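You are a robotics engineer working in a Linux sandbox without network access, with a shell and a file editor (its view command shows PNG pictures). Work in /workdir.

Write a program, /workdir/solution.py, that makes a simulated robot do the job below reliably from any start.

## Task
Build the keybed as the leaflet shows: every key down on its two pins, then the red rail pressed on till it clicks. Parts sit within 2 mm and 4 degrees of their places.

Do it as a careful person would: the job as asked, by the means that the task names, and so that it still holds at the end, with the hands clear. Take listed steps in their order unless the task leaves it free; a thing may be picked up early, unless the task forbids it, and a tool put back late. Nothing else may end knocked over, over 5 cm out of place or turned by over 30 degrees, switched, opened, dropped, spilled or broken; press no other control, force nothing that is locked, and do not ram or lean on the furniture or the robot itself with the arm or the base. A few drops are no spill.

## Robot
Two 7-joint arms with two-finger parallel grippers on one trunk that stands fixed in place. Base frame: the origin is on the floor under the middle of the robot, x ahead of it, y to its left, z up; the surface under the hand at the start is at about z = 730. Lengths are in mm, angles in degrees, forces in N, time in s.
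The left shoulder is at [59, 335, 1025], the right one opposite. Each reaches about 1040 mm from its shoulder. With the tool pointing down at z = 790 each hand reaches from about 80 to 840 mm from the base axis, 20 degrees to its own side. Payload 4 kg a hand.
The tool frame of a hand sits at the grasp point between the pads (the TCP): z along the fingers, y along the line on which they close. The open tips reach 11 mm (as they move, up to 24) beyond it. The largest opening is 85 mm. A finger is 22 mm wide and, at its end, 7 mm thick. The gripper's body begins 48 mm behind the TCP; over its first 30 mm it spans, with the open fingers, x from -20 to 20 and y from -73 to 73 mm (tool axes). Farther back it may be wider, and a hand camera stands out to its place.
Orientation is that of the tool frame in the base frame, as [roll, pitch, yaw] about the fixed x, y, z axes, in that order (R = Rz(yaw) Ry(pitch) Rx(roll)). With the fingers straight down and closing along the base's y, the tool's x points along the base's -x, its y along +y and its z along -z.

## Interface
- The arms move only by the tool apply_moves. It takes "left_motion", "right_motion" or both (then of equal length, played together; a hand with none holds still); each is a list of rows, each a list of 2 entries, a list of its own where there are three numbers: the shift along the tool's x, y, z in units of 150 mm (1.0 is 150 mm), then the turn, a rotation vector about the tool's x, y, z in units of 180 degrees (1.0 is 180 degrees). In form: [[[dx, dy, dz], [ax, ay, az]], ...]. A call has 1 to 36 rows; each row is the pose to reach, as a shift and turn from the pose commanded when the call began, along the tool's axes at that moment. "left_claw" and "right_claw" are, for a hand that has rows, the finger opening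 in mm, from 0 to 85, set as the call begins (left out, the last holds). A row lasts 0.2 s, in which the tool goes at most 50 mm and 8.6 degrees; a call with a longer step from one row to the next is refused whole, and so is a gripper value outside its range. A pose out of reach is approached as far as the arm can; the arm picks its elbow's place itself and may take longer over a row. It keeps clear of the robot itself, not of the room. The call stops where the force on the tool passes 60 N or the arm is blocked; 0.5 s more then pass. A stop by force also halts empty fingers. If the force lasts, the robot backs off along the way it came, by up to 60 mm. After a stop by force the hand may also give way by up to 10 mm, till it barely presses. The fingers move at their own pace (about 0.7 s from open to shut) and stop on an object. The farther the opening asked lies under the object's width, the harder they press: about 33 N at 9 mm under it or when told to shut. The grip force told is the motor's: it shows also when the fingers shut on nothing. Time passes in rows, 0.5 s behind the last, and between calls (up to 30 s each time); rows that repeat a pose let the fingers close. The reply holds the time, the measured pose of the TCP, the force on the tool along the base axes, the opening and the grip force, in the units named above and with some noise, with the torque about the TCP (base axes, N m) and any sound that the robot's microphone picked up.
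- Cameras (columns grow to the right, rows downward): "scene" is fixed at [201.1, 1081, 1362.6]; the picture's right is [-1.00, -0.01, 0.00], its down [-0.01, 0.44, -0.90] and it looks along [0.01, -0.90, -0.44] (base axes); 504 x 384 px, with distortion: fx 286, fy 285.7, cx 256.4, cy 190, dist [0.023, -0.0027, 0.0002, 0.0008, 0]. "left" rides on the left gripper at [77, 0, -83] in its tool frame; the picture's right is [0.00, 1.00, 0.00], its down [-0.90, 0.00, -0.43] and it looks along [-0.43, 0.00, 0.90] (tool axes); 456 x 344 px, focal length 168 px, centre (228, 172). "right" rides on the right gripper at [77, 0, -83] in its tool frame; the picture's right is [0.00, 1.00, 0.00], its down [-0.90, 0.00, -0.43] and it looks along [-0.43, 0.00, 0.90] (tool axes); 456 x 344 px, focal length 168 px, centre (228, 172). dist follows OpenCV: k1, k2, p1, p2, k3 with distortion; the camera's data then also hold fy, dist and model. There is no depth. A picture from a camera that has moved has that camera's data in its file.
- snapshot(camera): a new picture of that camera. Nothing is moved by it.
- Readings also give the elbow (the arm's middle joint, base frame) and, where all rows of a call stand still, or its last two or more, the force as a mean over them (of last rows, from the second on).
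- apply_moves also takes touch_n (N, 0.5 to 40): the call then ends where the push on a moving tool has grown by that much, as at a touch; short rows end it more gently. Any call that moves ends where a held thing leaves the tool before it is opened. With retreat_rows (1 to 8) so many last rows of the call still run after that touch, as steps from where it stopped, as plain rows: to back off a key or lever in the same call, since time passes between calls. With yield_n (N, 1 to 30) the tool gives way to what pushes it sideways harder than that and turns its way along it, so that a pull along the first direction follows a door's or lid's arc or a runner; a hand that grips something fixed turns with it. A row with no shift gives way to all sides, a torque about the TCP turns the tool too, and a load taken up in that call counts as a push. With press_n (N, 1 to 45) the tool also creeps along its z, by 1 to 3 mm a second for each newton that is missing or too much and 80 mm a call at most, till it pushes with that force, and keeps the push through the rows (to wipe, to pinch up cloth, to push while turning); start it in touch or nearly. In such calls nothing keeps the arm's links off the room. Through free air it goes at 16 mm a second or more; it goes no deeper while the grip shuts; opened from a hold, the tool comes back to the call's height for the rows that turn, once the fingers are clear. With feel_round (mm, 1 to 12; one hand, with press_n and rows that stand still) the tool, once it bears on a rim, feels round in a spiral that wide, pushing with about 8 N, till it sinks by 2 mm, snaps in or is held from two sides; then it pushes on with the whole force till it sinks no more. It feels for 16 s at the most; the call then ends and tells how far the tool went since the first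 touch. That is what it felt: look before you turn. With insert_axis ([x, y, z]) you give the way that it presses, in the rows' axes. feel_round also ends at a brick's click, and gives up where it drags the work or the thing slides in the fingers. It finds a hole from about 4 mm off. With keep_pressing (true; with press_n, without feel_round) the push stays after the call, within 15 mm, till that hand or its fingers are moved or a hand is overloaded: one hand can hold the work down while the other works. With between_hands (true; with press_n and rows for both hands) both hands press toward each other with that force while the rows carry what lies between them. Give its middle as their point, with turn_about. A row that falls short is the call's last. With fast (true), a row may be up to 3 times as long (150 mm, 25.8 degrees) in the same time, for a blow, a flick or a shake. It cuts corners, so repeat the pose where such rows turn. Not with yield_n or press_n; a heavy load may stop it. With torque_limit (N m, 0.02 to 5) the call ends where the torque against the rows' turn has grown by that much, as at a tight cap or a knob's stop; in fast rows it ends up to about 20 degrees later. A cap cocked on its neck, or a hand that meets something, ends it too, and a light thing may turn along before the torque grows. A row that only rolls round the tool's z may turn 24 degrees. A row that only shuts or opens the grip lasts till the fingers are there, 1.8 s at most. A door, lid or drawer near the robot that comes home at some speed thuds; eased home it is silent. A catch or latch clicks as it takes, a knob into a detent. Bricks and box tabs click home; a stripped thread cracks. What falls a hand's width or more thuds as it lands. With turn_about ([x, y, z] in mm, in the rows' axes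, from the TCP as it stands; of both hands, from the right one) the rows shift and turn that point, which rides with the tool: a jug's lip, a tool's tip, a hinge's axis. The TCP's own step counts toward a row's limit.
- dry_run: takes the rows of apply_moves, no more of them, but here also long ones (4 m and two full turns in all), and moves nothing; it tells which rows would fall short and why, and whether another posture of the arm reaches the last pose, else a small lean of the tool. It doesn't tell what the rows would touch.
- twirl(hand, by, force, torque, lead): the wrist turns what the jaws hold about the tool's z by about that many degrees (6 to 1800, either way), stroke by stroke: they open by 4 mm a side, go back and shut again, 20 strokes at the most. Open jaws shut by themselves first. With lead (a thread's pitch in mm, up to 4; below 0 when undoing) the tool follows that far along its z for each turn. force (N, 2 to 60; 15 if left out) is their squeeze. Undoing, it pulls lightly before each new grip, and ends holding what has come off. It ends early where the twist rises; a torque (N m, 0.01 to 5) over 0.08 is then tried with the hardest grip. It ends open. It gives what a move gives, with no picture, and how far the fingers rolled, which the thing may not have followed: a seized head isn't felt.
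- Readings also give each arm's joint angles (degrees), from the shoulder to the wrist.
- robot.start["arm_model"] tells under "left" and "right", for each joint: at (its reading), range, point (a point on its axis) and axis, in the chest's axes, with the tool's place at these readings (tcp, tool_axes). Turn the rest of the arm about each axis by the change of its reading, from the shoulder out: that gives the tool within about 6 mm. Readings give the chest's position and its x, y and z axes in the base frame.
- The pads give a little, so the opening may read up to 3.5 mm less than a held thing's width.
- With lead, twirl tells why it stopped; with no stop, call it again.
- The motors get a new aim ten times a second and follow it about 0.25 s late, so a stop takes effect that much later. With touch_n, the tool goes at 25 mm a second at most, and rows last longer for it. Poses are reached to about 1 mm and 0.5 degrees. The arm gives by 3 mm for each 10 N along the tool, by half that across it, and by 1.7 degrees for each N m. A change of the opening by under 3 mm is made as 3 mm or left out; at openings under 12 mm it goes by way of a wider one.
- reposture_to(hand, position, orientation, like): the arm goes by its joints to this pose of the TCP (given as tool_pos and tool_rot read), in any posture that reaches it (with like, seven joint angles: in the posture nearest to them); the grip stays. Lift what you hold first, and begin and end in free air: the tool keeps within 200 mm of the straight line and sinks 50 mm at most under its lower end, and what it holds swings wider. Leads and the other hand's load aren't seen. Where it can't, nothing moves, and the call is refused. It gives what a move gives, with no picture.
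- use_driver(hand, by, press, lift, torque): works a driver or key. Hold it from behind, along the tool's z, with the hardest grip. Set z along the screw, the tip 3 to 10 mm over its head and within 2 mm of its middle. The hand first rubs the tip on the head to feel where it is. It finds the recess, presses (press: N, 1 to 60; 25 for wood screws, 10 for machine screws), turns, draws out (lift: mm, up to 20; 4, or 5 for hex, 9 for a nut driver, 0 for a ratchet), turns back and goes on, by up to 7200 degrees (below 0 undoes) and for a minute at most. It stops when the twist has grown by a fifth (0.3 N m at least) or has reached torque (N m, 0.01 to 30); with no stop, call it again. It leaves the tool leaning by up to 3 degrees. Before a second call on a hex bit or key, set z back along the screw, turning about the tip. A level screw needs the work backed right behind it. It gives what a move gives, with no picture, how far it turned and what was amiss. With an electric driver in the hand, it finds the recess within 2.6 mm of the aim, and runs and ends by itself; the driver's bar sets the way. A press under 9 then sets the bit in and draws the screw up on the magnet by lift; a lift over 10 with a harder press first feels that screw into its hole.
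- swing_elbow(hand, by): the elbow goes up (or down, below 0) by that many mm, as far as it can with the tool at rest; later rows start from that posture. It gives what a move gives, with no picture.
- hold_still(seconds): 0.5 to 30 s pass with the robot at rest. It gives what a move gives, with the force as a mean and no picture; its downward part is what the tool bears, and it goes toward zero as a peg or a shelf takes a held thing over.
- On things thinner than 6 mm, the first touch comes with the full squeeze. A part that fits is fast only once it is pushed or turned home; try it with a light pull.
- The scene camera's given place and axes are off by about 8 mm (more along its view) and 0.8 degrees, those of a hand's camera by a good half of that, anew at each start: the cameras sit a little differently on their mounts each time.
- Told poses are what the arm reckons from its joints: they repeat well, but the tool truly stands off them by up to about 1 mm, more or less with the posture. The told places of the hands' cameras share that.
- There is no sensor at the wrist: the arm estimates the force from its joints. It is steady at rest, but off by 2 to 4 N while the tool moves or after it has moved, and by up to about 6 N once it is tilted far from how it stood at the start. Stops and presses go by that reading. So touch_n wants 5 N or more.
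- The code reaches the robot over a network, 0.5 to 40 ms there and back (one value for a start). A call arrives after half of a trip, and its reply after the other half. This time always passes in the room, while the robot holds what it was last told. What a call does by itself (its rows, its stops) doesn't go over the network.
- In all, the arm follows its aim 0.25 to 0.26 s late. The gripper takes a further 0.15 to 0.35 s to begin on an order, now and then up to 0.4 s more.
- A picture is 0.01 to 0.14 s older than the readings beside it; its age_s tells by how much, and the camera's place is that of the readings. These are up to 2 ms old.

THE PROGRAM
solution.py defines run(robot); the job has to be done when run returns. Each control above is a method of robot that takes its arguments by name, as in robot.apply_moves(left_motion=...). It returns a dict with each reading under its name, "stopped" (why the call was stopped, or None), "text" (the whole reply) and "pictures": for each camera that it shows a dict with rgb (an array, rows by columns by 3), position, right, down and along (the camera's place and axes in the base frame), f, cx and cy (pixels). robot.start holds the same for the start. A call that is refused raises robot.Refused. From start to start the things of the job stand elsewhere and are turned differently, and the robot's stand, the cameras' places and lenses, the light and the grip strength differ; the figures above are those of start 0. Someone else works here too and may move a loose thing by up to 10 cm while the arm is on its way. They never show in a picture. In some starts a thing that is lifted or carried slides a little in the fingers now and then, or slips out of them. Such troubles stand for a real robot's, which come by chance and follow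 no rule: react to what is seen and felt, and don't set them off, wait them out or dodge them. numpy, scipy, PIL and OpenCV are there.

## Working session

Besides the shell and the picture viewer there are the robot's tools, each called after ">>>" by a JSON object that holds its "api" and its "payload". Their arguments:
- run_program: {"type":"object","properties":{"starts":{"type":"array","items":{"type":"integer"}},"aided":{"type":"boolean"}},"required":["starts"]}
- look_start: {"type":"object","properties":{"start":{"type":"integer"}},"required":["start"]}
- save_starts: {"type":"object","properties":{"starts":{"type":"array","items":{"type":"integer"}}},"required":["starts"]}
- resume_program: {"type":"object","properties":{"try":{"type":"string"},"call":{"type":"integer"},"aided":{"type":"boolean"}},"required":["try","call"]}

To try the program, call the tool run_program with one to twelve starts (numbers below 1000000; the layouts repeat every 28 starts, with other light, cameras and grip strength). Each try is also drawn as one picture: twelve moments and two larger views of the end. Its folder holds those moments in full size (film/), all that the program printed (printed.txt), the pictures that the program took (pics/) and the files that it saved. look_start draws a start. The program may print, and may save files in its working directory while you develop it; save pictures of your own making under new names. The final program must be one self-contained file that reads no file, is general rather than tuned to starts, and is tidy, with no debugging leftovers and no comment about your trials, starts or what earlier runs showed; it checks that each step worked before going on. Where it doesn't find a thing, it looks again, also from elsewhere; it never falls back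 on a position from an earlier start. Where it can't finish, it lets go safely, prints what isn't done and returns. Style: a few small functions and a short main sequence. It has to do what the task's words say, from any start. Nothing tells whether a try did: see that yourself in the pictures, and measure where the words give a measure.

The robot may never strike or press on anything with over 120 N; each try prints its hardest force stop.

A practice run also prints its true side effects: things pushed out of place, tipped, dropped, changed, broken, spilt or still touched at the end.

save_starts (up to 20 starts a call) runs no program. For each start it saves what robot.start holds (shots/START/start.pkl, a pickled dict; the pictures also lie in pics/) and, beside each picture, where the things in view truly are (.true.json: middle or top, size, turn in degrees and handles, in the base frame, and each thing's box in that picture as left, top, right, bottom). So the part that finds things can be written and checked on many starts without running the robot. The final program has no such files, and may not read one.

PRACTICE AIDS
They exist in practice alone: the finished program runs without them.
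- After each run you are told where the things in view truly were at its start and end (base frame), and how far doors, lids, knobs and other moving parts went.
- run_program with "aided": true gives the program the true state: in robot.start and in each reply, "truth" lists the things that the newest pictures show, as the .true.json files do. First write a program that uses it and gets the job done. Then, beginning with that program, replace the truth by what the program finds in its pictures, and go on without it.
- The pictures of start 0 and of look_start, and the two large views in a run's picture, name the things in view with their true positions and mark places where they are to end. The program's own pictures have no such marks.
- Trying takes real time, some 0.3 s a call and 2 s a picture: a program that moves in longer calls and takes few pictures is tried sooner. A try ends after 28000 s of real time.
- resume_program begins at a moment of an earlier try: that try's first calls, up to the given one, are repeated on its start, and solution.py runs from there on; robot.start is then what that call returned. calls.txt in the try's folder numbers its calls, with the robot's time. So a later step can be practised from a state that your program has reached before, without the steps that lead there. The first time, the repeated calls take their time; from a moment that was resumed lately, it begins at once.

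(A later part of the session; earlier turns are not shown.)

>>> {"api": "run_program", "payload": {"starts": [281,282,283,285,286,287,288,291,293,296,299,300], "aided": false}}

```text
start 281: the program ran to its end; ended at 687 s after 338 calls; force stops 0; side effects: none; picture: runs/026_start281/film.png
truly, at the start (base frame, mm): keybed frame middle [639.0, -180.0, 747.0], turned -90.0 degrees; low c piano key middle [358.0, 6.0, 738.0], turned 174.0 degrees; black piano key middle [448.0, 153.0, 744.0], turned 75.0 degrees; d piano key middle [459.0, -50.0, 738.0], turned -89.0 degrees; black piano key middle [537.0, -503.0, 744.0], turned 83.0 degrees; e piano key middle [459.0, -310.0, 738.0], turned -87.0 degrees; f piano key middle [703.0, -8.0, 738.0], turned 89.0 degrees; black piano key middle [646.0, 130.0, 744.0], turned 61.0 degrees; g piano key middle [459.0, -362.0, 738.0], turned -93.0 degrees; black piano key middle [355.0, -229.0, 744.0], turned -178.0 degrees; a piano key middle [459.0, 2.0, 738.0], turned -92.0 degrees; black piano key middle [734.0, 56.0, 744.0], turned -52.0 degrees; b piano key middle [459.0, -258.0, 738.0], turned -93.0 degrees; high c piano key middle [441.0, -175.0, 738.0], turned -113.0 degrees; key rail middle [643.0, -445.0, 739.0], turned -84.0 degrees; brown mailer left inner wall middle [495.0, -550.0, 731.0], turned to -0.0 degrees (shut 90.0, open 0.0)
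truly, at the end (base frame, mm): keybed frame middle [639.0, -180.0, 747.0], turned -90.0 degrees; low c piano key middle [643.0, -97.0, 751.0], turned -90.0 degrees; black piano key middle [667.0, -107.0, 757.0], turned -90.0 degrees; d piano key middle [642.0, -121.0, 751.0], turned -90.0 degrees; black piano key middle [667.0, -136.0, 757.0], turned -90.0 degrees; f piano key middle [643.0, -168.0, 751.0], turned -90.0 degrees; black piano key middle [667.0, -230.0, 757.0], turned -90.0 degrees; black piano key middle [667.0, -176.0, 757.0], turned -90.0 degrees; black piano key middle [667.0, -203.0, 757.0], turned -90.0 degrees; key rail middle [703.0, -180.0, 763.0], turned 90.0 degrees; model hip block middle [465.0, 390.0, 742.0], turned -78.0 degrees; brown mailer left front ear middle [425.0, -624.0, 731.0], turned to -0.0 degrees (shut 90.0, open 0.0); brown mailer left inner wall middle [495.0, -550.0, 731.0], turned to -0.0 degrees (shut 90.0, open 0.0); brown mailer left wall top middle [495.0, -580.0, 731.0], turned to -0.0 degrees (shut 90.0, open 0.0); brown mailer left outer wall middle [495.0, -611.0, 731.0], turned to -0.0 degrees (shut 90.0, open 0.0); claw arm middle [455.0, 251.0, 759.0], turned -75.0 degrees
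truly, parts that move: brown mailer left inner wall turns from 90 (shut) to 0 (open) degrees: -0 at the start, -0 to -0 on the way, -0 at the end; brown mailer left lid wing turns from 90 (shut) to 0 (open) degrees: 0 at the start, 0 to 0 on the way, 0 at the end; brown mailer left front ear turns from 90 (shut) to 0 (open) degrees: -0 at the start, -0 to -0 on the way, -0 at the end; brown mailer left wall top turns from 90 (shut) to 0 (open) degrees: -0 at the start, -0 to -0 on the way, -0 at the end; brown mailer left outer wall turns from 90 (shut) to 0 (open) degrees: -0 at the start, -0 to -0 on the way, -0 at the end

start 282: the program ran to its end; ended at 1149 s after 539 calls; force stops 0; side effects: none; picture: runs/026_start282/film.png
truly, at the start (base frame, mm): keybed frame middle [661.0, -135.0, 747.0], turned -63.0 degrees; low c piano key middle [452.0, -117.0, 738.0], turned -72.0 degrees; black piano key middle [559.0, 202.0, 744.0], turned 74.0 degrees; d piano key middle [371.0, 56.0, 738.0], turned 178.0 degrees; black piano key middle [706.0, -451.0, 744.0], turned -128.0 degrees; e piano key middle [459.0, -260.0, 738.0], turned -87.0 degrees; f piano key middle [627.0, -308.0, 738.0], turned 97.0 degrees; black piano key middle [642.0, 137.0, 744.0], turned -178.0 degrees; g piano key middle [464.0, -306.0, 738.0], turned -93.0 degrees; black piano key middle [717.0, 94.0, 744.0], turned -57.0 degrees; a piano key middle [419.0, -43.0, 738.0], turned -88.0 degrees; black piano key middle [561.0, 108.0, 744.0], turned 114.0 degrees; b piano key middle [440.0, -204.0, 738.0], turned -92.0 degrees; high c piano key middle [393.0, 209.0, 738.0], turned 4.0 degrees; key rail middle [522.0, -404.0, 739.0], turned 18.0 degrees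; brown mailer left inner wall middle [495.0, -500.0, 731.0], turned to -0.0 degrees (shut 90.0, open 0.0)
truly, at the end (base frame, mm): keybed frame middle [660.0, -137.0, 747.0], turned -62.0 degrees; low c piano key middle [625.0, -62.0, 751.0], turned -62.0 degrees; d piano key middle [636.0, -83.0, 751.0], turned -62.0 degrees; black piano key middle [651.0, -60.0, 757.0], turned -62.0 degrees; black piano key middle [709.0, -168.0, 757.0], turned -62.0 degrees; black piano key middle [664.0, -84.0, 757.0], turned -62.0 degrees; key rail middle [717.0, -107.0, 763.0], turned 118.0 degrees; model hip block middle [465.0, 440.0, 742.0], turned -78.0 degrees; brown mailer left front ear middle [425.0, -574.0, 731.0], turned to -0.0 degrees (shut 90.0, open 0.0); brown mailer left inner wall middle [495.0, -500.0, 731.0], turned to -0.0 degrees (shut 90.0, open 0.0); brown mailer left wall top middle [495.0, -530.0, 731.0], turned to -0.0 degrees (shut 90.0, open 0.0); brown mailer left outer wall middle [495.0, -561.0, 731.0], turned to -0.0 degrees (shut 90.0, open 0.0); brown mailer front wall middle [424.0, -665.0, 731.0], turned to 0.0 degrees (shut 90.0, open 0.0); brown mailer middle [495.0, -665.0, 731.0], turned -90.0 degrees; brown mailer left back ear middle [565.0, -574.0, 731.0], turned to 0.0 degrees (shut 90.0, open 0.0); bent model leg middle [566.0, 285.0, 769.0], turned -70.0 degrees
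truly, parts that move: brown mailer left inner wall turns from 90 (shut) to 0 (open) degrees: -0 at the start, -0 to -0 on the way, -0 at the end; brown mailer left lid wing turns from 90 (shut) to 0 (open) degrees: 0 at the start, 0 to 0 on the way, 0 at the end; brown mailer left wall top turns from 90 (shut) to 0 (open) degrees: -0 at the start, -0 to -0 on the way, -0 at the end; brown mailer front wall turns from 90 (shut) to 0 (open) degrees: 0 at the start, 0 to 0 on the way, 0 at the end; brown mailer back wall turns from 90 (shut) to 0 (open) degrees: -0 at the start, -0 to -0 on the way, -0 at the end; brown mailer left back ear turns from 90 (shut) to 0 (open) degrees: 0 at the start, 0 to 0 on the way, 0 at the end; brown mailer left outer wall turns from 90 (shut) to 0 (open) degrees: -0 at the start, -0 to -0 on the way, -0 at the end; brown mailer left front ear turns from 90 (shut) to 0 (open) degrees: -0 at the start, -0 to -0 on the way, -0 at the end
Trying again: the right arm was stopped on its way
Trying again: the D key is not down in its place

start 283: the program ran to its end; ended at 3205 s after 1314 calls; force stops 0; side effects: none; picture: runs/026_start283/film.png
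truly, at the start (base frame, mm): keybed frame middle [691.0, -23.0, 747.0], turned -90.0 degrees; low c piano key middle [494.0, -41.0, 738.0], turned -75.0 degrees; black piano key middle [464.0, 199.0, 744.0], turned -99.0 degrees; d piano key middle [482.0, 100.0, 738.0], turned -89.0 degrees; black piano key middle [795.0, -189.0, 744.0], turned -99.0 degrees; e piano key middle [494.0, -202.0, 738.0], turned -90.0 degrees; f piano key middle [513.0, 146.0, 738.0], turned 89.0 degrees; black piano key middle [783.0, 196.0, 744.0], turned -46.0 degrees; g piano key middle [486.0, -328.0, 738.0], turned 151.0 degrees; black piano key middle [462.0, 283.0, 744.0], turned 48.0 degrees; a piano key middle [585.0, 285.0, 738.0], turned -103.0 degrees; black piano key middle [685.0, 178.0, 744.0], turned -92.0 degrees; b piano key middle [501.0, -141.0, 738.0], turned -95.0 degrees; high c piano key middle [493.0, 45.0, 738.0], turned -92.0 degrees; key rail middle [700.0, -335.0, 739.0], turned 126.0 degrees; claw arm middle [505.0, 401.0, 759.0], turned -75.0 degrees
truly, at the end (base frame, mm): keybed frame middle [556.0, -94.0, 747.0], turned -33.0 degrees; low c piano key middle [488.0, -46.0, 751.0], turned -33.0 degrees; black piano key middle [568.0, -70.0, 757.0], turned -33.0 degrees; d piano key middle [508.0, -59.0, 751.0], turned -34.0 degrees; black piano key middle [590.0, -84.0, 757.0], turned -33.0 degrees; e piano key middle [528.0, -73.0, 751.0], turned -34.0 degrees; f piano key middle [547.0, -85.0, 751.0], turned -33.0 degrees; black piano key middle [612.0, -99.0, 757.0], turned -33.0 degrees; g piano key middle [567.0, -99.0, 751.0], turned -33.0 degrees; black piano key middle [533.0, -47.0, 757.0], turned -33.0 degrees; a piano key middle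 [587.0, -111.0, 751.0], turned -34.0 degrees; black piano key middle [509.0, -32.0, 757.0], turned -33.0 degrees; b piano key middle [607.0, -124.0, 751.0], turned -34.0 degrees; high c piano key middle [626.0, -137.0, 751.0], turned -34.0 degrees; key rail middle [590.0, 26.0, 739.0], turned -40.0 degrees; brown mailer left front ear middle [475.0, -474.0, 731.0], turned to -0.0 degrees (shut 90.0, open 0.0)
truly, parts that move: brown mailer left front ear turns from 90 (shut) to 0 (open) degrees: -0 at the start, -0 to -0 on the way, -0 at the end; brown mailer left inner wall turns from 90 (shut) to 0 (open) degrees: -0 at the start, -0 to -0 on the way, -0 at the end; brown mailer left lid wing turns from 90 (shut) to 0 (open) degrees: 0 at the start, 0 to 0 on the way, 0 at the end; brown mailer left wall top turns from 90 (shut) to 0 (open) degrees: -0 at the start, -0 to -0 on the way, -0 at the end
Trying again: the F key is not in the fingers
Trying again: the A key is not down in its place
Trying again: the frame is not where it was
Trying again: the right arm was stopped on its way
Trying again: the rail does not go onto its pins
Trying again: the rail does not go onto its pins
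Trying again: the rail does not go onto its pins
Trying again: the rail does not go onto its pins
Trying again: the rail does not go onto its pins
Trying again: the rail does not go onto its pins
Trying again: the rail does not go onto its pins
Trying again: the rail does not go onto its pins
Not done: rail

start 285: the program ran to its end; ended at 804 s after 389 calls; force stops 0; side effects: none; picture: runs/026_start285/film.png
truly, at the start (base frame, mm): keybed frame middle [728.0, -181.0, 747.0], turned -89.0 degrees; low c piano key middle [509.0, -236.0, 738.0], turned -111.0 degrees; black piano key middle [501.0, 60.0, 744.0], turned 92.0 degrees; d piano key middle [484.0, 7.0, 738.0], turned 90.0 degrees; black piano key middle [516.0, -449.0, 744.0], turned -85.0 degrees; e piano key middle [500.0, -313.0, 738.0], turned -90.0 degrees; f piano key middle [555.0, -130.0, 738.0], turned -93.0 degrees; black piano key middle [660.0, 4.0, 744.0], turned 101.0 degrees; g piano key middle [503.0, -370.0, 738.0], turned -83.0 degrees; black piano key middle [578.0, 122.0, 744.0], turned 47.0 degrees; a piano key middle [763.0, 35.0, 738.0], turned 22.0 degrees; black piano key middle [678.0, 96.0, 744.0], turned 143.0 degrees; b piano key middle [549.0, -492.0, 738.0], turned 86.0 degrees; high c piano key middle [529.0, -64.0, 738.0], turned -97.0 degrees; key rail middle [743.0, -482.0, 739.0], turned -40.0 degrees; brown mailer left inner wall middle [545.0, -551.0, 731.0], turned to -0.0 degrees (shut 90.0, open 0.0)
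truly, at the end (base frame, mm): keybed frame middle [700.0, -186.0, 747.0], turned -95.0 degrees; low c piano key middle [711.0, -103.0, 751.0], turned -96.0 degrees; black piano key middle [735.0, -115.0, 757.0], turned -95.0 degrees; d piano key middle [709.0, -127.0, 751.0], turned -95.0 degrees; black piano key middle [732.0, -144.0, 757.0], turned -96.0 degrees; e piano key middle [707.0, -151.0, 751.0], turned -95.0 degrees; f piano key middle [704.0, -174.0, 751.0], turned -96.0 degrees; g piano key middle [703.0, -197.0, 751.0], turned -96.0 degrees; black piano key middle [728.0, -184.0, 757.0], turned -96.0 degrees; a piano key middle [700.0, -221.0, 751.0], turned -95.0 degrees; black piano key middle [723.0, -238.0, 757.0], turned -96.0 degrees; b piano key middle [698.0, -245.0, 751.0], turned -95.0 degrees; high c piano key middle [695.0, -267.0, 751.0], turned -96.0 degrees; key rail middle [764.0, -191.0, 763.0], turned 85.0 degrees; model hip block middle [515.0, 390.0, 742.0], turned -78.0 degrees; brown mailer left front ear middle [475.0, -624.0, 731.0], turned to -0.0 degrees (shut 90.0, open 0.0)
truly, parts that move: brown mailer left inner wall turns from 90 (shut) to 0 (open) degrees: -0 at the start, -0 to -0 on the way, -0 at the end; brown mailer left outer wall turns from 90 (shut) to 0 (open) degrees: -0 at the start, -0 to -0 on the way, -0 at the end; brown mailer left wall top turns from 90 (shut) to 0 (open) degrees: -0 at the start, -0 to -0 on the way, -0 at the end; brown mailer left lid wing turns from 90 (shut) to 0 (open) degrees: 0 at the start, 0 to 0 on the way, 0 at the end; brown mailer left front ear turns from 90 (shut) to 0 (open) degrees: -0 at the start, -0 to -0 on the way, -0 at the end

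start 286: the program ran to its end; ended at 841 s after 413 calls; force stops 0; side effects: none; picture: runs/026_start286/film.png
truly, at the start (base frame, mm): keybed frame middle [663.0, -163.0, 747.0], turned -85.0 degrees; low c piano key middle [486.0, -102.0, 738.0], turned -95.0 degrees; black piano key middle [440.0, 156.0, 744.0], turned 59.0 degrees; d piano key middle [447.0, 75.0, 738.0], turned -91.0 degrees; black piano key middle [480.0, -355.0, 744.0], turned 87.0 degrees; e piano key middle [469.0, -277.0, 738.0], turned -113.0 degrees; f piano key middle [467.0, -48.0, 738.0], turned -91.0 degrees; black piano key middle [695.0, 148.0, 744.0], turned 73.0 degrees; g piano key middle [627.0, -403.0, 738.0], turned -76.0 degrees; black piano key middle [736.0, 231.0, 744.0], turned 147.0 degrees; a piano key middle [525.0, 259.0, 738.0], turned 84.0 degrees; black piano key middle [637.0, 74.0, 744.0], turned -80.0 degrees; b piano key middle [472.0, -199.0, 738.0], turned -84.0 degrees; high c piano key middle [460.0, -5.0, 738.0], turned -89.0 degrees; key rail middle [699.0, -336.0, 739.0], turned -4.0 degrees; bent model leg middle [566.0, 335.0, 769.0], turned -70.0 degrees
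truly, at the end (base frame, mm): keybed frame middle [663.0, -163.0, 747.0], turned -85.0 degrees; low c piano key middle [660.0, -81.0, 751.0], turned -86.0 degrees; d piano key middle [662.0, -104.0, 751.0], turned -86.0 degrees; e piano key middle [663.0, -127.0, 751.0], turned -86.0 degrees; f piano key middle [666.0, -151.0, 751.0], turned -86.0 degrees; black piano key middle [695.0, -210.0, 757.0], turned -85.0 degrees; g piano key middle [668.0, -174.0, 751.0], turned -86.0 degrees; a piano key middle [669.0, -197.0, 751.0], turned -85.0 degrees; b piano key middle [671.0, -221.0, 751.0], turned -85.0 degrees; high c piano key middle [673.0, -245.0, 751.0], turned -85.0 degrees; key rail middle [727.0, -157.0, 763.0], turned 95.0 degrees; brown mailer left front ear middle [425.0, -524.0, 731.0], turned to -0.0 degrees (shut 90.0, open 0.0); model hip block middle [465.0, 490.0, 742.0], turned -78.0 degrees; claw arm middle [455.0, 351.0, 759.0], turned -75.0 degrees; brown mailer front wall middle [424.0, -615.0, 731.0], turned to 0.0 degrees (shut 90.0, open 0.0); brown mailer left wall top middle [495.0, -481.0, 731.0], turned to -0.0 degrees (shut 90.0, open 0.0)
truly, parts that move: brown mailer left front ear turns from 90 (shut) to 0 (open) degrees: -0 at the start, -0 to -0 on the way, -0 at the end; brown mailer left inner wall turns from 90 (shut) to 0 (open) degrees: -0 at the start, -0 to -0 on the way, -0 at the end; brown mailer left lid wing turns from 90 (shut) to 0 (open) degrees: 0 at the start, 0 to 0 on the way, 0 at the end; brown mailer left back ear turns from 90 (shut) to 0 (open) degrees: 0 at the start, 0 to 0 on the way, 0 at the end; brown mailer front wall turns from 90 (shut) to 0 (open) degrees: 0 at the start, 0 to 0 on the way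, 0 at the end; brown mailer left wall top turns from 90 (shut) to 0 (open) degrees: -0 at the start, -0 to -0 on the way, -0 at the end; brown mailer left outer wall turns from 90 (shut) to 0 (open) degrees: -0 at the start, -0 to -0 on the way, -0 at the end
Trying again: the right arm was stopped on its way

start 287: the program ran to its end; ended at 797 s after 380 calls; force stops 0; side effects: none; picture: runs/026_start287/film.png
truly, at the start (base frame, mm): keybed frame middle [687.0, -48.0, 747.0], turned -83.0 degrees; low c piano key middle [499.0, -58.0, 738.0], turned 88.0 degrees; black piano key middle [446.0, 279.0, 744.0], turned 23.0 degrees; d piano key middle [588.0, 125.0, 738.0], turned -101.0 degrees; black piano key middle [467.0, -306.0, 744.0], turned 113.0 degrees; e piano key middle [639.0, -292.0, 738.0], turned 107.0 degrees; f piano key middle [511.0, -156.0, 738.0], turned 90.0 degrees; black piano key middle [780.0, 145.0, 744.0], turned -160.0 degrees; g piano key middle [589.0, -214.0, 738.0], turned 77.0 degrees; black piano key middle [456.0, 164.0, 744.0], turned 97.0 degrees; a piano key middle [546.0, 249.0, 738.0], turned 168.0 degrees; black piano key middle [700.0, 239.0, 744.0], turned -98.0 degrees; b piano key middle [510.0, -114.0, 738.0], turned -91.0 degrees; high c piano key middle [741.0, 292.0, 738.0], turned 95.0 degrees; key rail middle [762.0, -349.0, 739.0], turned 104.0 degrees; brown mailer left inner wall middle [545.0, -400.0, 731.0], turned to -0.0 degrees (shut 90.0, open 0.0)
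truly, at the end (base frame, mm): keybed frame middle [687.0, -48.0, 747.0], turned -83.0 degrees; low c piano key middle [680.0, 34.0, 751.0], turned -83.0 degrees; black piano key middle [714.0, -42.0, 757.0], turned -82.0 degrees; d piano key middle [683.0, 10.0, 751.0], turned -83.0 degrees; black piano key middle [709.0, -1.0, 757.0], turned -83.0 degrees; e piano key middle [686.0, -13.0, 751.0], turned -83.0 degrees; f piano key middle [689.0, -36.0, 751.0], turned -83.0 degrees; black piano key middle [720.0, -95.0, 757.0], turned -83.0 degrees; g piano key middle [692.0, -60.0, 751.0], turned -83.0 degrees; black piano key middle [717.0, -68.0, 757.0], turned -83.0 degrees; a piano key middle [694.0, -83.0, 751.0], turned -83.0 degrees; black piano key middle [705.0, 27.0, 757.0], turned -83.0 degrees; b piano key middle [697.0, -106.0, 751.0], turned -82.0 degrees; high c piano key middle [700.0, -129.0, 751.0], turned -83.0 degrees; key rail middle [750.0, -41.0, 763.0], turned -83.0 degrees; brown mailer left front ear middle [475.0, -474.0, 731.0], turned to -0.0 degrees (shut 90.0, open 0.0)
truly, parts that move: brown mailer left inner wall turns from 90 (shut) to 0 (open) degrees: -0 at the start, -0 to -0 on the way, -0 at the end; brown mailer left front ear turns from 90 (shut) to 0 (open) degrees: -0 at the start, -0 to -0 on the way, -0 at the end; brown mailer left back ear turns from 90 (shut) to 0 (open) degrees: 0 at the start, 0 to 0 on the way, 0 at the end; brown mailer left lid wing turns from 90 (shut) to 0 (open) degrees: 0 at the start, 0 to 0 on the way, 0 at the end; brown mailer left wall top turns from 90 (shut) to 0 (open) degrees: -0 at the start, -0 to -0 on the way, -0 at the end; brown mailer front wall turns from 90 (shut) to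 0 (open) degrees: 0 at the start, 0 to 0 on the way, 0 at the end; brown mailer lid turns from 90 (shut) to 0 (open) degrees: -0 at the start, -0 to -0 on the way, -0 at the end; brown mailer left outer wall turns from 90 (shut) to 0 (open) degrees: -0 at the start, -0 to -0 on the way, -0 at the end

start 288: the program ran to its end; ended at 866 s after 411 calls; force stops 0; side effects: none; picture: runs/026_start288/film.png
truly, at the start (base frame, mm): keybed frame middle [680.0, -84.0, 747.0], turned -90.0 degrees; low c piano key middle [472.0, 10.0, 738.0], turned -89.0 degrees; black piano key middle [520.0, 146.0, 744.0], turned -94.0 degrees; d piano key middle [512.0, 58.0, 738.0], turned -94.0 degrees; black piano key middle [654.0, -277.0, 744.0], turned 112.0 degrees; e piano key middle [437.0, -342.0, 738.0], turned 4.0 degrees; f piano key middle [501.0, -87.0, 738.0], turned -103.0 degrees; black piano key middle [514.0, 270.0, 744.0], turned 78.0 degrees; g piano key middle [496.0, -233.0, 738.0], turned 101.0 degrees; black piano key middle [620.0, 100.0, 744.0], turned 175.0 degrees; a piano key middle [515.0, 108.0, 738.0], turned -89.0 degrees; black piano key middle [607.0, 220.0, 744.0], turned -139.0 degrees; b piano key middle [483.0, -179.0, 738.0], turned -91.0 degrees; high c piano key middle [738.0, 205.0, 738.0], turned 138.0 degrees; key rail middle [727.0, -384.0, 739.0], turned -164.0 degrees; bent model leg middle [616.0, 335.0, 769.0], turned -70.0 degrees
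truly, at the end (base frame, mm): keybed frame middle [679.0, -86.0, 747.0], turned -89.0 degrees; low c piano key middle [682.0, -4.0, 751.0], turned -89.0 degrees; black piano key middle [706.0, -12.0, 757.0], turned -89.0 degrees; d piano key middle [682.0, -27.0, 751.0], turned -89.0 degrees; black piano key middle [706.0, -41.0, 757.0], turned -89.0 degrees; e piano key middle [682.0, -50.0, 751.0], turned -89.0 degrees; f piano key middle [682.0, -73.0, 751.0], turned -89.0 degrees; black piano key middle [706.0, -82.0, 757.0], turned -90.0 degrees; key rail middle [743.0, -85.0, 763.0], turned -89.0 degrees; brown mailer left front ear middle [475.0, -524.0, 731.0], turned to -0.0 degrees (shut 90.0, open 0.0); model hip block middle [515.0, 490.0, 742.0], turned -78.0 degrees; claw arm middle [505.0, 351.0, 759.0], turned -75.0 degrees; brown mailer front wall middle [474.0, -615.0, 731.0], turned to 0.0 degrees (shut 90.0, open 0.0); brown mailer left wall top middle [545.0, -480.0, 731.0], turned to -0.0 degrees (shut 90.0, open 0.0); brown mailer left inner wall middle [545.0, -450.0, 731.0], turned to -0.0 degrees (shut 90.0, open 0.0); brown mailer left outer wall middle [545.0, -511.0, 731.0], turned to -0.0 degrees (shut 90.0, open 0.0)
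truly, parts that move: brown mailer left front ear turns from 90 (shut) to 0 (open) degrees: -0 at the start, -0 to -0 on the way, -0 at the end; brown mailer left inner wall turns from 90 (shut) to 0 (open) degrees: -0 at the start, -0 to -0 on the way, -0 at the end; brown mailer left lid wing turns from 90 (shut) to 0 (open) degrees: 0 at the start, 0 to 0 on the way, 0 at the end; brown mailer front wall turns from 90 (shut) to 0 (open) degrees: 0 at the start, 0 to 0 on the way, 0 at the end; brown mailer left wall top turns from 90 (shut) to 0 (open) degrees: -0 at the start, -0 to -0 on the way, -0 at the end; brown mailer left outer wall turns from 90 (shut) to 0 (open) degrees: -0 at the start, -0 to -0 on the way, -0 at the end
Trying again: the frame is not where it was

start 291: the program ran to its end; ended at 706 s after 347 calls; force stops 0; side effects: none; picture: runs/026_start291/film.png
truly, at the start (base frame, mm): keybed frame middle [711.0, -4.0, 747.0], turned -93.0 degrees; low c piano key middle [490.0, -47.0, 738.0], turned -91.0 degrees; black piano key middle [719.0, 170.0, 744.0], turned -57.0 degrees; d piano key middle [641.0, 238.0, 738.0], turned 11.0 degrees; black piano key middle [658.0, -183.0, 744.0], turned -50.0 degrees; e piano key middle [486.0, -169.0, 738.0], turned -89.0 degrees; f piano key middle [486.0, -273.0, 738.0], turned -84.0 degrees; black piano key middle [515.0, 312.0, 744.0], turned -12.0 degrees; g piano key middle [509.0, -212.0, 738.0], turned -93.0 degrees; black piano key middle [505.0, 236.0, 744.0], turned 87.0 degrees; a piano key middle [487.0, 177.0, 738.0], turned -71.0 degrees; black piano key middle [858.0, 253.0, 744.0], turned -78.0 degrees; b piano key middle [539.0, -101.0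, 738.0], turned -103.0 degrees; high c piano key middle [506.0, 65.0, 738.0], turned 69.0 degrees; key rail middle [677.0, -310.0, 739.0], turned 154.0 degrees; claw arm middle [505.0, 401.0, 759.0], turned -75.0 degrees
truly, at the end (base frame, mm): keybed frame middle [671.0, 16.0, 747.0], turned -92.0 degrees; low c piano key middle [677.0, 98.0, 751.0], turned -93.0 degrees; black piano key middle [700.0, 60.0, 757.0], turned -92.0 degrees; d piano key middle [676.0, 74.0, 751.0], turned -93.0 degrees; black piano key middle [698.0, -8.0, 757.0], turned -93.0 degrees; e piano key middle [676.0, 51.0, 751.0], turned -93.0 degrees; f piano key middle [675.0, 28.0, 751.0], turned -92.0 degrees; black piano key middle [698.0, 19.0, 757.0], turned -92.0 degrees; g piano key middle [674.0, 5.0, 751.0], turned -92.0 degrees; black piano key middle [701.0, 88.0, 757.0], turned -92.0 degrees; a piano key middle [673.0, -19.0, 751.0], turned -93.0 degrees; black piano key middle [697.0, -35.0, 757.0], turned -92.0 degrees; b piano key middle [672.0, -43.0, 751.0], turned -92.0 degrees; high c piano key middle [671.0, -66.0, 751.0], turned -92.0 degrees; key rail middle [735.0, 13.0, 763.0], turned -92.0 degrees; brown mailer left front ear middle [475.0, -474.0, 731.0], turned to -0.0 degrees (shut 90.0, open 0.0)
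truly, parts that move: brown mailer left front ear turns from 90 (shut) to 0 (open) degrees: -0 at the start, -0 to -0 on the way, -0 at the end; brown mailer left inner wall turns from 90 (shut) to 0 (open) degrees: -0 at the start, -0 to -0 on the way, -0 at the end; brown mailer left back ear turns from 90 (shut) to 0 (open) degrees: 0 at the start, 0 to 0 on the way, 0 at the end; brown mailer left lid wing turns from 90 (shut) to 0 (open) degrees: 0 at the start, 0 to 0 on the way, 0 at the end; brown mailer front wall turns from 90 (shut) to 0 (open) degrees: 0 at the start, 0 to 0 on the way, 0 at the end; brown mailer left outer wall turns from 90 (shut) to 0 (open) degrees: -0 at the start, -0 to -0 on the way, -0 at the end; brown mailer left wall top turns from 90 (shut) to 0 (open) degrees: -0 at the start, -0 to -0 on the way, -0 at the end; brown mailer lid turns from 90 (shut) to 0 (open) degrees: -0 at the start, -0 to -0 on the way, -0 at the end

start 293: the program ran to its end; ended at 912 s after 427 calls; force stops 0; side effects: none; picture: runs/026_start293/film.png
truly, at the start (base frame, mm): keybed frame middle [708.0, -88.0, 747.0], turned -94.0 degrees; low c piano key middle [520.0, -106.0, 738.0], turned -86.0 degrees; black piano key middle [488.0, 243.0, 744.0], turned -100.0 degrees; d piano key middle [559.0, 175.0, 738.0], turned -79.0 degrees; black piano key middle [693.0, -282.0, 744.0], turned 74.0 degrees; e piano key middle [542.0, -259.0, 738.0], turned -78.0 degrees; f piano key middle [524.0, -62.0, 738.0], turned -88.0 degrees; black piano key middle [748.0, 189.0, 744.0], turned 125.0 degrees; g piano key middle [444.0, -325.0, 738.0], turned 3.0 degrees; black piano key middle [755.0, 93.0, 744.0], turned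 -123.0 degrees; a piano key middle [456.0, 117.0, 738.0], turned -171.0 degrees; black piano key middle [596.0, 76.0, 744.0], turned 124.0 degrees; b piano key middle [509.0, -189.0, 738.0], turned -93.0 degrees; high c piano key middle [495.0, 4.0, 738.0], turned -101.0 degrees; key rail middle [626.0, -351.0, 739.0], turned 168.0 degrees; brown mailer left inner wall middle [545.0, -451.0, 731.0], turned to -0.0 degrees (shut 90.0, open 0.0)
truly, at the end (base frame, mm): keybed frame middle [708.0, -88.0, 747.0], turned -94.0 degrees; low c piano key middle [717.0, -6.0, 751.0], turned -94.0 degrees; black piano key middle [739.0, -45.0, 757.0], turned -94.0 degrees; d piano key middle [716.0, -29.0, 751.0], turned -94.0 degrees; black piano key middle [734.0, -113.0, 757.0], turned -94.0 degrees; e piano key middle [714.0, -54.0, 751.0], turned -94.0 degrees; f piano key middle [713.0, -77.0, 751.0], turned -94.0 degrees; black piano key middle [733.0, -140.0, 757.0], turned -94.0 degrees; g piano key middle [711.0, -100.0, 751.0], turned -94.0 degrees; black piano key middle [741.0, -17.0, 757.0], turned -94.0 degrees; a piano key middle [709.0, -123.0, 751.0], turned -94.0 degrees; black piano key middle [735.0, -87.0, 757.0], turned -94.0 degrees; b piano key middle [708.0, -147.0, 751.0], turned -94.0 degrees; high c piano key middle [706.0, -170.0, 751.0], turned -94.0 degrees; key rail middle [772.0, -92.0, 763.0], turned -94.0 degrees; brown mailer left front ear middle [475.0, -524.0, 732.0], turned to -0.0 degrees (shut 90.0, open 0.0)
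truly, parts that move: brown mailer left inner wall turns from 90 (shut) to 0 (open) degrees: -0 at the start, -0 to -0 on the way, -0 at the end; brown mailer left front ear turns from 90 (shut) to 0 (open) degrees: -0 at the start, -0 to -0 on the way, -0 at the end; brown mailer left lid wing turns from 90 (shut) to 0 (open) degrees: 0 at the start, 0 to 0 on the way, 0 at the end; brown mailer left back ear turns from 90 (shut) to 0 (open) degrees: 0 at the start, 0 to 0 on the way, 0 at the end
Trying again: the right arm was stopped on its way

start 296: the program ran to its end; ended at 897 s after 425 calls; force stops 0; side effects: none; picture: runs/026_start296/film.png
truly, at the start (base frame, mm): keybed frame middle [655.0, -35.0, 747.0], turned 3.0 degrees; low c piano key middle [450.0, -50.0, 738.0], turned -89.0 degrees; black piano key middle [413.0, 193.0, 744.0], turned -99.0 degrees; d piano key middle [520.0, 105.0, 738.0], turned -78.0 degrees; black piano key middle [727.0, -394.0, 744.0], turned 157.0 degrees; e piano key middle [646.0, -158.0, 738.0], turned 94.0 degrees; f piano key middle [440.0, 30.0, 738.0], turned -90.0 degrees; black piano key middle [421.0, 315.0, 744.0], turned 27.0 degrees; g piano key middle [457.0, -265.0, 738.0], turned 86.0 degrees; black piano key middle [761.0, 169.0, 744.0], turned -17.0 degrees; a piano key middle [710.0, 275.0, 738.0], turned 103.0 degrees; black piano key middle [684.0, 174.0, 744.0], turned 73.0 degrees; b piano key middle [642.0, -261.0, 738.0], turned 74.0 degrees; high c piano key middle [449.0, -172.0, 738.0], turned -132.0 degrees; key rail middle [473.0, -344.0, 739.0], turned 0.0 degrees; brown mailer left inner wall middle [495.0, -401.0, 731.0], turned to -0.0 degrees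 (shut 90.0, open 0.0)
truly, at the end (base frame, mm): keybed frame middle [655.0, -35.0, 747.0], turned 3.0 degrees; low c piano key middle [572.0, -36.0, 751.0], turned 3.0 degrees; black piano key middle [581.0, -11.0, 757.0], turned 3.0 degrees; d piano key middle [596.0, -35.0, 751.0], turned 3.0 degrees; black piano key middle [678.0, -7.0, 757.0], turned 3.0 degrees; e piano key middle [620.0, -34.0, 751.0], turned 3.0 degrees; f piano key middle [643.0, -33.0, 751.0], turned 3.0 degrees; black piano key middle [651.0, -8.0, 757.0], turned 3.0 degrees; g piano key middle [667.0, -32.0, 751.0], turned 2.0 degrees; black piano key middle [704.0, -5.0, 757.0], turned 3.0 degrees; a piano key middle [689.0, -30.0, 751.0], turned 3.0 degrees; black piano key middle [610.0, -10.0, 757.0], turned 3.0 degrees; b piano key middle [714.0, -30.0, 751.0], turned 3.0 degrees; high c piano key middle [737.0, -28.0, 751.0], turned 3.0 degrees; key rail middle [652.0, 29.0, 763.0], turned -177.0 degrees; brown mailer left front ear middle [425.0, -474.0, 731.0], turned to -0.0 degrees (shut 90.0, open 0.0)
truly, parts that move: brown mailer left inner wall turns from 90 (shut) to 0 (open) degrees: -0 at the start, -0 to -0 on the way, -0 at the end; brown mailer left front ear turns from 90 (shut) to 0 (open) degrees: -0 at the start, -0 to -0 on the way, -0 at the end; brown mailer left lid wing turns from 90 (shut) to 0 (open) degrees: 0 at the start, 0 to 0 on the way, 0 at the end; brown mailer front wall turns from 90 (shut) to 0 (open) degrees: 0 at the start, 0 to 0 on the way, 0 at the end
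Trying again: the right arm was stopped on its way

start 299: the program ran to its end; ended at 1068 s after 500 calls; force stops 0; side effects: none; picture: runs/026_start299/film.png
truly, at the start (base frame, mm): keybed frame middle [671.0, -102.0, 747.0], turned -76.0 degrees; low c piano key middle [462.0, -105.0, 738.0], turned -86.0 degrees; black piano key middle [458.0, 256.0, 744.0], turned -46.0 degrees; d piano key middle [444.0, 59.0, 738.0], turned -76.0 degrees; black piano key middle [368.0, -347.0, 744.0], turned 11.0 degrees; e piano key middle [459.0, -228.0, 738.0], turned 88.0 degrees; f piano key middle [450.0, -53.0, 738.0], turned -88.0 degrees; black piano key middle [670.0, 214.0, 744.0], turned 173.0 degrees; g piano key middle [485.0, -378.0, 738.0], turned 120.0 degrees; black piano key middle [769.0, 129.0, 744.0], turned -6.0 degrees; a piano key middle [467.0, 168.0, 738.0], turned 93.0 degrees; black piano key middle [693.0, 77.0, 744.0], turned 73.0 degrees; b piano key middle [459.0, -164.0, 738.0], turned -82.0 degrees; high c piano key middle [452.0, 3.0, 738.0], turned -92.0 degrees; key rail middle [649.0, -379.0, 739.0], turned 55.0 degrees; bent model leg middle [566.0, 335.0, 769.0], turned -70.0 degrees
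truly, at the end (base frame, mm): keybed frame middle [670.0, -102.0, 747.0], turned -75.0 degrees; low c piano key middle [652.0, -21.0, 751.0], turned -76.0 degrees; black piano key middle [679.0, -24.0, 757.0], turned -75.0 degrees; d piano key middle [658.0, -44.0, 751.0], turned -76.0 degrees; black piano key middle [696.0, -91.0, 757.0], turned -75.0 degrees; e piano key middle [664.0, -67.0, 751.0], turned -75.0 degrees; f piano key middle [671.0, -89.0, 751.0], turned -76.0 degrees; black piano key middle [686.0, -51.0, 757.0], turned -75.0 degrees; g piano key middle [676.0, -112.0, 751.0], turned -75.0 degrees; black piano key middle [710.0, -144.0, 757.0], turned -75.0 degrees; a piano key middle [682.0, -135.0, 751.0], turned -75.0 degrees; black piano key middle [703.0, -117.0, 757.0], turned -75.0 degrees; b piano key middle [689.0, -158.0, 751.0], turned -75.0 degrees; high c piano key middle [694.0, -180.0, 751.0], turned -75.0 degrees; key rail middle [732.0, -85.0, 763.0], turned -75.0 degrees; brown mailer left front ear middle [425.0, -524.0, 731.0], turned to -0.0 degrees (shut 90.0, open 0.0)
truly, parts that move: brown mailer left front ear turns from 90 (shut) to 0 (open) degrees: -0 at the start, -0 to -0 on the way, -0 at the end; brown mailer left inner wall turns from 90 (shut) to 0 (open) degrees: -0 at the start, -0 to -0 on the way, -0 at the end; brown mailer left back ear turns from 90 (shut) to 0 (open) degrees: 0 at the start, 0 to 0 on the way, 0 at the end; brown mailer left lid wing turns from 90 (shut) to 0 (open) degrees: 0 at the start, 0 to 0 on the way, 0 at the end; brown mailer left wall top turns from 90 (shut) to 0 (open) degrees: -0 at the start, -0 to -0 on the way, -0 at the end; brown mailer front wall turns from 90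 (shut) to 0 (open) degrees: 0 at the start, 0 to 0 on the way, 0 at the end; brown mailer left outer wall turns from 90 (shut) to 0 (open) degrees: -0 at the start, -0 to -0 on the way, -0 at the end; brown mailer tuck flap turns from 90 (shut) to 0 (open) degrees: -0 at the start, -0 to -0 on the way, -0 at the end
Trying again: the black key is not in the fingers

start 300: the program ran to its end; ended at 719 s after 352 calls; force stops 0; side effects: none; picture: runs/026_start300/film.png
truly, at the start (base frame, mm): keybed frame middle [693.0, -35.0, 747.0], turned -88.0 degrees; low c piano key middle [521.0, -55.0, 738.0], turned -91.0 degrees; black piano key middle [692.0, 237.0, 744.0], turned 107.0 degrees; d piano key middle [505.0, 162.0, 738.0], turned -95.0 degrees; black piano key middle [645.0, -267.0, 744.0], turned 165.0 degrees; e piano key middle [419.0, -279.0, 738.0], turned 3.0 degrees; f piano key middle [497.0, 8.0, 738.0], turned -87.0 degrees; black piano key middle [694.0, 149.0, 744.0], turned -72.0 degrees; g piano key middle [539.0, -243.0, 738.0], turned -128.0 degrees; black piano key middle [609.0, 154.0, 744.0], turned -19.0 degrees; a piano key middle [454.0, 277.0, 738.0], turned 24.0 degrees; black piano key middle [614.0, 255.0, 744.0], turned -165.0 degrees; b piano key middle [505.0, -136.0, 738.0], turned -84.0 degrees; high c piano key middle [515.0, 57.0, 738.0], turned -88.0 degrees; key rail middle [734.0, -303.0, 739.0], turned 86.0 degrees; claw arm middle [505.0, 401.0, 759.0], turned -75.0 degrees
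truly, at the end (base frame, mm): keybed frame middle [677.0, -38.0, 747.0], turned -90.0 degrees; low c piano key middle [680.0, 45.0, 751.0], turned -90.0 degrees; black piano key middle [706.0, -88.0, 757.0], turned -90.0 degrees; d piano key middle [680.0, 21.0, 751.0], turned -90.0 degrees; black piano key middle [705.0, -34.0, 757.0], turned -90.0 degrees; e piano key middle [681.0, -3.0, 751.0], turned -90.0 degrees; f piano key middle [681.0, -26.0, 751.0], turned -90.0 degrees; black piano key middle [705.0, 7.0, 757.0], turned -89.0 degrees; g piano key middle [681.0, -49.0, 751.0], turned -90.0 degrees; black piano key middle [705.0, 36.0, 757.0], turned -89.0 degrees; a piano key middle [681.0, -73.0, 751.0], turned -90.0 degrees; black piano key middle [705.0, -61.0, 757.0], turned -90.0 degrees; b piano key middle [681.0, -96.0, 751.0], turned -90.0 degrees; high c piano key middle [682.0, -120.0, 751.0], turned -90.0 degrees; key rail middle [741.0, -37.0, 763.0], turned 90.0 degrees; brown mailer left front ear middle [475.0, -474.0, 731.0], turned to -0.0 degrees (shut 90.0, open 0.0)
truly, parts that move: brown mailer left front ear turns from 90 (shut) to 0 (open) degrees: -0 at the start, -0 to -0 on the way, -0 at the end; brown mailer left inner wall turns from 90 (shut) to 0 (open) degrees: -0 at the start, -0 to -0 on the way, -0 at the end; brown mailer left lid wing turns from 90 (shut) to 0 (open) degrees: 0 at the start, 0 to 0 on the way, 0 at the end; brown mailer front wall turns from 90 (shut) to 0 (open) degrees: 0 at the start, 0 to 0 on the way, 0 at the end; brown mailer left outer wall turns from 90 (shut) to 0 (open) degrees: -0 at the start, -0 to -0 on the way, -0 at the end; brown mailer left wall top turns from 90 (shut) to 0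 (open) degrees: -0 at the start, -0 to -0 on the way, -0 at the end
```

View /workdir/runs/026_start283/film.png

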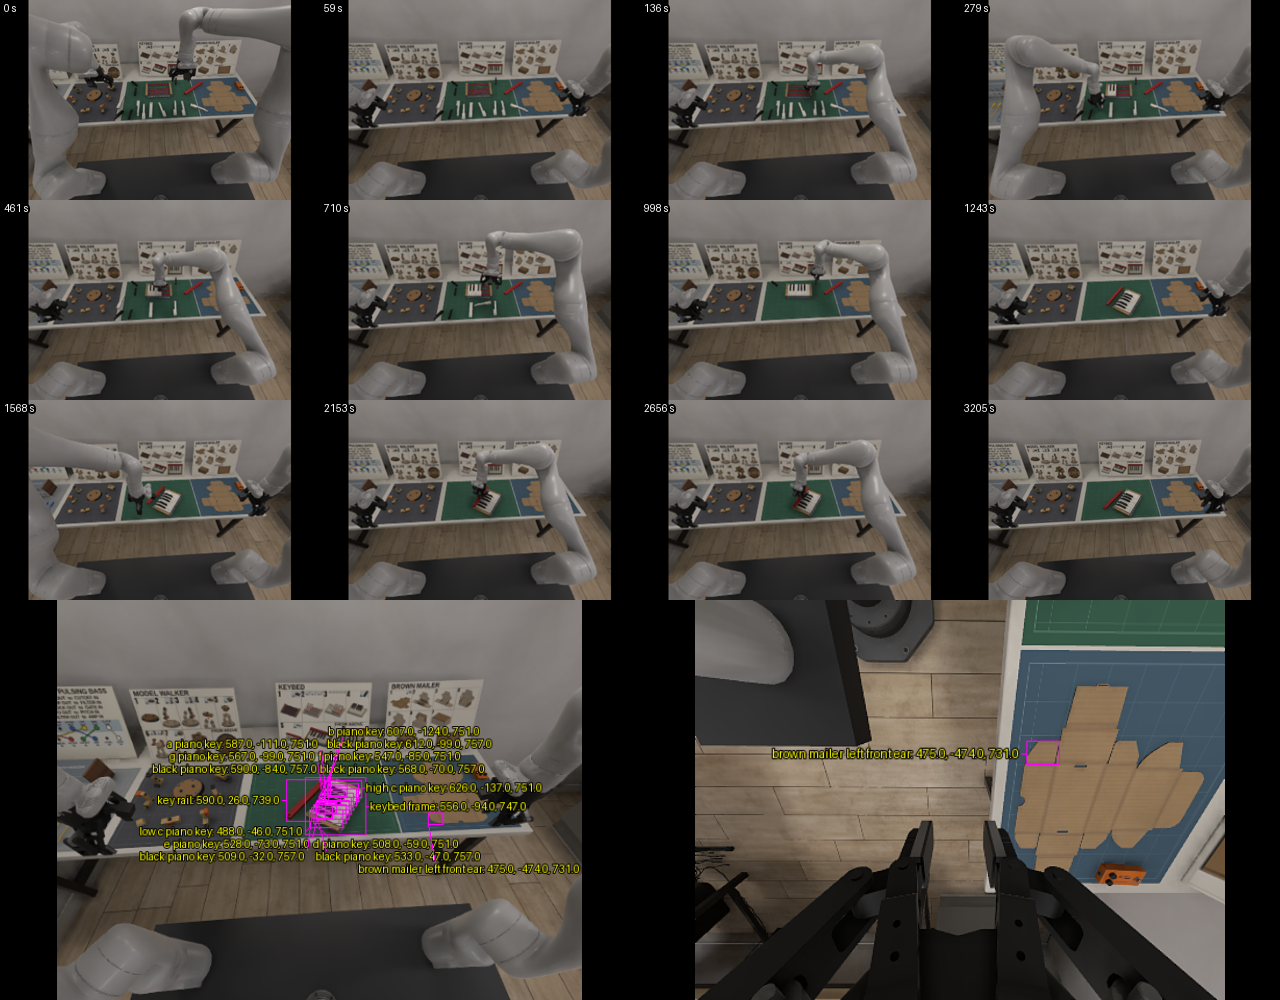

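```bash
cd /workdir && ls runs/026_start283 && cat runs/026_start283/printed.txt | head -30; head -c 1500 runs/026_start283/calls.txt; cat lg.sh; cat src/z_debug.py
```

```text
calls.txt
film
film.png
pics
printed.txt
solution.py
Trying again: the F key is not in the fingers
Trying again: the A key is not down in its place
Trying again: the frame is not where it was
Trying again: the right arm was stopped on its way
Trying again: the rail does not go onto its pins
Trying again: the rail does not go onto its pins
Trying again: the rail does not go onto its pins
Trying again: the rail does not go onto its pins
Trying again: the rail does not go onto its pins
Trying again: the rail does not go onto its pins
Trying again: the rail does not go onto its pins
Trying again: the rail does not go onto its pins
Not done: rail
1 14.1 s reposture_to
2 17.2 s reposture_to
3 18.6 s apply_moves
4 19.3 s reposture_to
5 20.6 s apply_moves
6 21.3 s reposture_to
7 22.2 s apply_moves
8 25.8 s apply_moves
9 25.8 s snapshot
10 28.3 s apply_moves
11 28.3 s snapshot
12 30.3 s apply_moves
13 30.3 s snapshot
14 33.6 s apply_moves
15 33.6 s snapshot
16 36.6 s apply_moves
17 36.6 s snapshot
18 40.5 s apply_moves
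19 40.5 s snapshot
20 43.3 s apply_moves
21 43.3 s snapshot
22 46.2 s apply_moves
23 46.2 s snapshot
24 50.2 s apply_moves
25 50.2 s snapshot
26 53.1 s apply_moves
27 53.1 s snapshot
28 54.1 s apply_moves
29 57.4 s apply_moves
30 58.9 s reposture_to
31 62.2 s apply_moves
32 62.2 s snapshot
33 64.8 s apply_moves
34 64.8 s snapshot
35 66.7 s apply_moves
36 66.7 s snapshot
37 70.1 s apply_moves
38 70.1 s snapshot
39 73.0 s apply_moves
40 73.0 s snapshot
41 77.0 s apply_moves
42 77.0 s snapshot
43 79.5 s apply_moves
44 79.5 s snapshot
45 82.3 s apply_moves
46 82.3 s snapshot
47 86.2 s apply_moves
48 86.2 s snapshot
49 89.2 s apply_moves
50 89.2 s snapshot
51 120.7 s apply_moves
52 124.8 s apply_moves
53 124.8 s snapshot
54 126.5 s apply_moves
55 127.5 s apply_moves
56 129.8 s apply_moves
57 131.1 s apply_moves
58 133.0 s apply_moves
59 134.1 s apply_moves
60 135.8 s apply_moves
61 137.4 s apply_moves
62 138.7 s apply_moves
63 140.0 s apply_moves
64 140.0 s snapshot
65 144.7 s apply_moves
66 145.6 s reposture_to
67 147.1 s apply_moves
68 151.8 s apply_moves
69 151.9 s snapshot
70 153.2 s apply_moves
71 154.2 s a#!/bin/sh
# lg.sh run from to
awk -F'[][]' -v a=$2 -v b=$3 '$2>=a && $2<=b' runs/$1/log.txt | grep -v "follow.*stop  F \[.*\] open 8[45]" | sed 's/stop row [0-9]* ([a-z]* hand): the force on the tool change/TOUCH/; s/stop  F/F/; s/  follow //' | cut -c1-${4:-200}


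# ======== DEBUG
import pickle, time, sys, traceback
LOG = []
CALLS = [0]
BENCH = []
def _log(*a):
    with open("log.txt", "a") as f:
        print(f"[{CALLS[0]}]", *a, file=f)
def _r(x, n=1):
    return np.round(np.asarray(x, float), n).tolist()
def _state(b):
    return dict(frame=b.frame and (len(b.frame.shape.boxes), b.frame.pose), missing=[s.name for s in b.missing], mat=b.mat, wall=b.wall,
                loose=[(p.shape.name, round(coords(p.shape.turn)[5]), p.pose, p.support) for p in b.loose], mounts={a.side: a.mount.pose for a in b.arms})
def look(self):
    reply = self.robot.snapshot(camera=self.side)
    pic = reply["pictures"][self.side]
    v = View(pic, self.mount, self.hand, self.opening)
    v.n = len(LOG)
    LOG.append(dict(side=self.side, hand=self.hand, eye=inv(self.mount.pose), opening=self.opening, pic=pic, truth=reply.get("truth"), call=CALLS[0], fits=[]))
    return v
Arm.look = look
_read = Arm.read
def read(self, reply):
    self.reply = reply
    _read(self, reply)
Arm.read = read
_follow = Arm.follow
def follow(self, path, **o):
    r = _follow(self, path, **o)
    e = coords(inv(pose(*path[-1])) @ self.hand)
    _log("  follow", self.side, _r(path[-1]), o, "err", _r(e), "stop", (self.reply["stopped"] or "")[11:60], "F", self.reply[self.side + "_contact_force"], "open", self.opening, self.reply[self.side + "_joint angles"] if abs(e).max() > 2 and not self.reply["stopped"] else "")
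    return r
Arm.follow = follow
_refine = refine
def refine(part, views, others, *a, **k):
    before = part.pose
    r = _refine(part, views, others, *a, **k)
    if len(views) == 1 and hasattr(views[0], "n"):
        LOG[views[0].n]["fits"].append(dict(name=part.shape.name, boxes=part.shape.boxes, before=before, pose=part.pose, support=part.support))
        _log("  refine view", views[0].n, part.shape.name, "moved", _r(coords(inv(before) @ part.pose)), "at", _r(coords(part.pose)), "support", _r(part.support, 2))
    return r
def _wrap(name, before=None, after=None):
    f = globals()[name]
    def g(*a, **k):
        t = time.process_time()
        if before:
            _log(name, before(a))
        r = f(*a, **k)
        if after:
            _log(name, after(a, r), f"{time.process_time() - t:.0f}s")
        return r
    globals()[name] = g
_survey = survey
def survey(b):
    n, st = len(LOG), _state(b)
    try:
        _survey(b)
    finally:
        if len(LOG) > n:
            LOG[n].update(before=st, after=_state(b), count=len(LOG) - n)
        pickle.dump(LOG, open("log.pkl", "wb"))
_wrap("survey", lambda a: len(LOG), lambda a, r: "wall %.0f " % a[0].wall + " ".join(f"{p.shape.name[:2]}{_r(coords(p.pose)[[0, 1, 3]] if p.ready or p is a[0].frame else np.r_[coords(p.pose), coords(p.shape.turn)[5]], 0)}{p.support:.2f}" for p in a[0].parts))
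_wrap("take", lambda a: f"{a[1].side} {a[2].shape.name} at {_r(coords(a[2].pose))} grip {_r(coords(a[3]))}")
_wrap("install", lambda a: a[1].name)
_wrap("lay_aside", lambda a: a[1].shape.name)
_wrap("put_down", lambda a: a[1].side)
_wrap("hunt", None, lambda a, r: f"{a[0].shape.name} from {_r(coords(a[0].pose), 0)} within {a[1]}: {_r(coords(r.pose), 0)} roll {coords(r.shape.turn)[5]:.0f} support {r.support:.2f}")
_wrap("draw_out", lambda a: a[2].shape.name, lambda a, r: _r(coords(a[2].pose)))
_wrap("hand_over", lambda a: a[1].side)
_wrap("press", None, lambda a, r: f"{a[3]} N height {r:.1f}")
_wrap("frame_shift", None, lambda a, r: (_r(coords(r[0][-1].pose)) if r[0] else None, [p.shape.name for p in r[1]]))
_lower = lower
def lower(arm, hand):
    part, grip = arm.load
    move, push = arm.move, arm.push
    def where(): return _r(coords(grip @ inv(hand) @ arm.hand @ inv(grip)))
    def spy(h, **k):
        r = move(h, **k)
        if k.get("step") == 1.5:
            _log("set_on", where(), r)
        return r
    def spy2(*a, **k):
        r = push(*a, **k)
        _log("felt", where(), (arm.reply["stopped"] or "")[28:70])
        return r
    arm.move, arm.push = spy, spy2
    try:
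        return _lower(arm, hand)
    finally:
        del arm.move, arm.push
_init = Mishap.__init__
def _mi(self, *a):
    _init(self, *a)
    _log("MISHAP", *a)
Mishap.__init__ = _mi
class _Robot:
    def __init__(self, robot):
        self._r = robot
    def __getattr__(self, n):
        v = getattr(self._r, n)
        if n in ("apply_moves", "snapshot", "reposture_to", "hold_still", "swing_elbow", "dry_run"):
            def g(**k):
                CALLS[0] += 1
                r = v(**k)
                snd = [l for l in r["text"].split("\n") if "heard" in l or "click" in l or "thud" in l]
                if snd:
                    _log("SOUND", snd, r.get("heard"))
                return r
            return g
        return v
_Bench = Bench
def Bench(robot):
    BENCH.append(_Bench(robot))
    return BENCH[0]
_run = run
def run(robot):
    try:
        _run(_Robot(robot))
    except Exception:
        _log(traceback.format_exc())
        print(traceback.format_exc()[-400:])
        a = BENCH[0].arms[int(BENCH[0].frame.pose[1, 3] < 0)]
        a.travel(pose(*(BENCH[0].frame.pose[:2, 3] - [20, 0]), 870, 0, 10)); a.look(); a.park()
    pickle.dump(LOG, open("log.pkl", "wb"))
```

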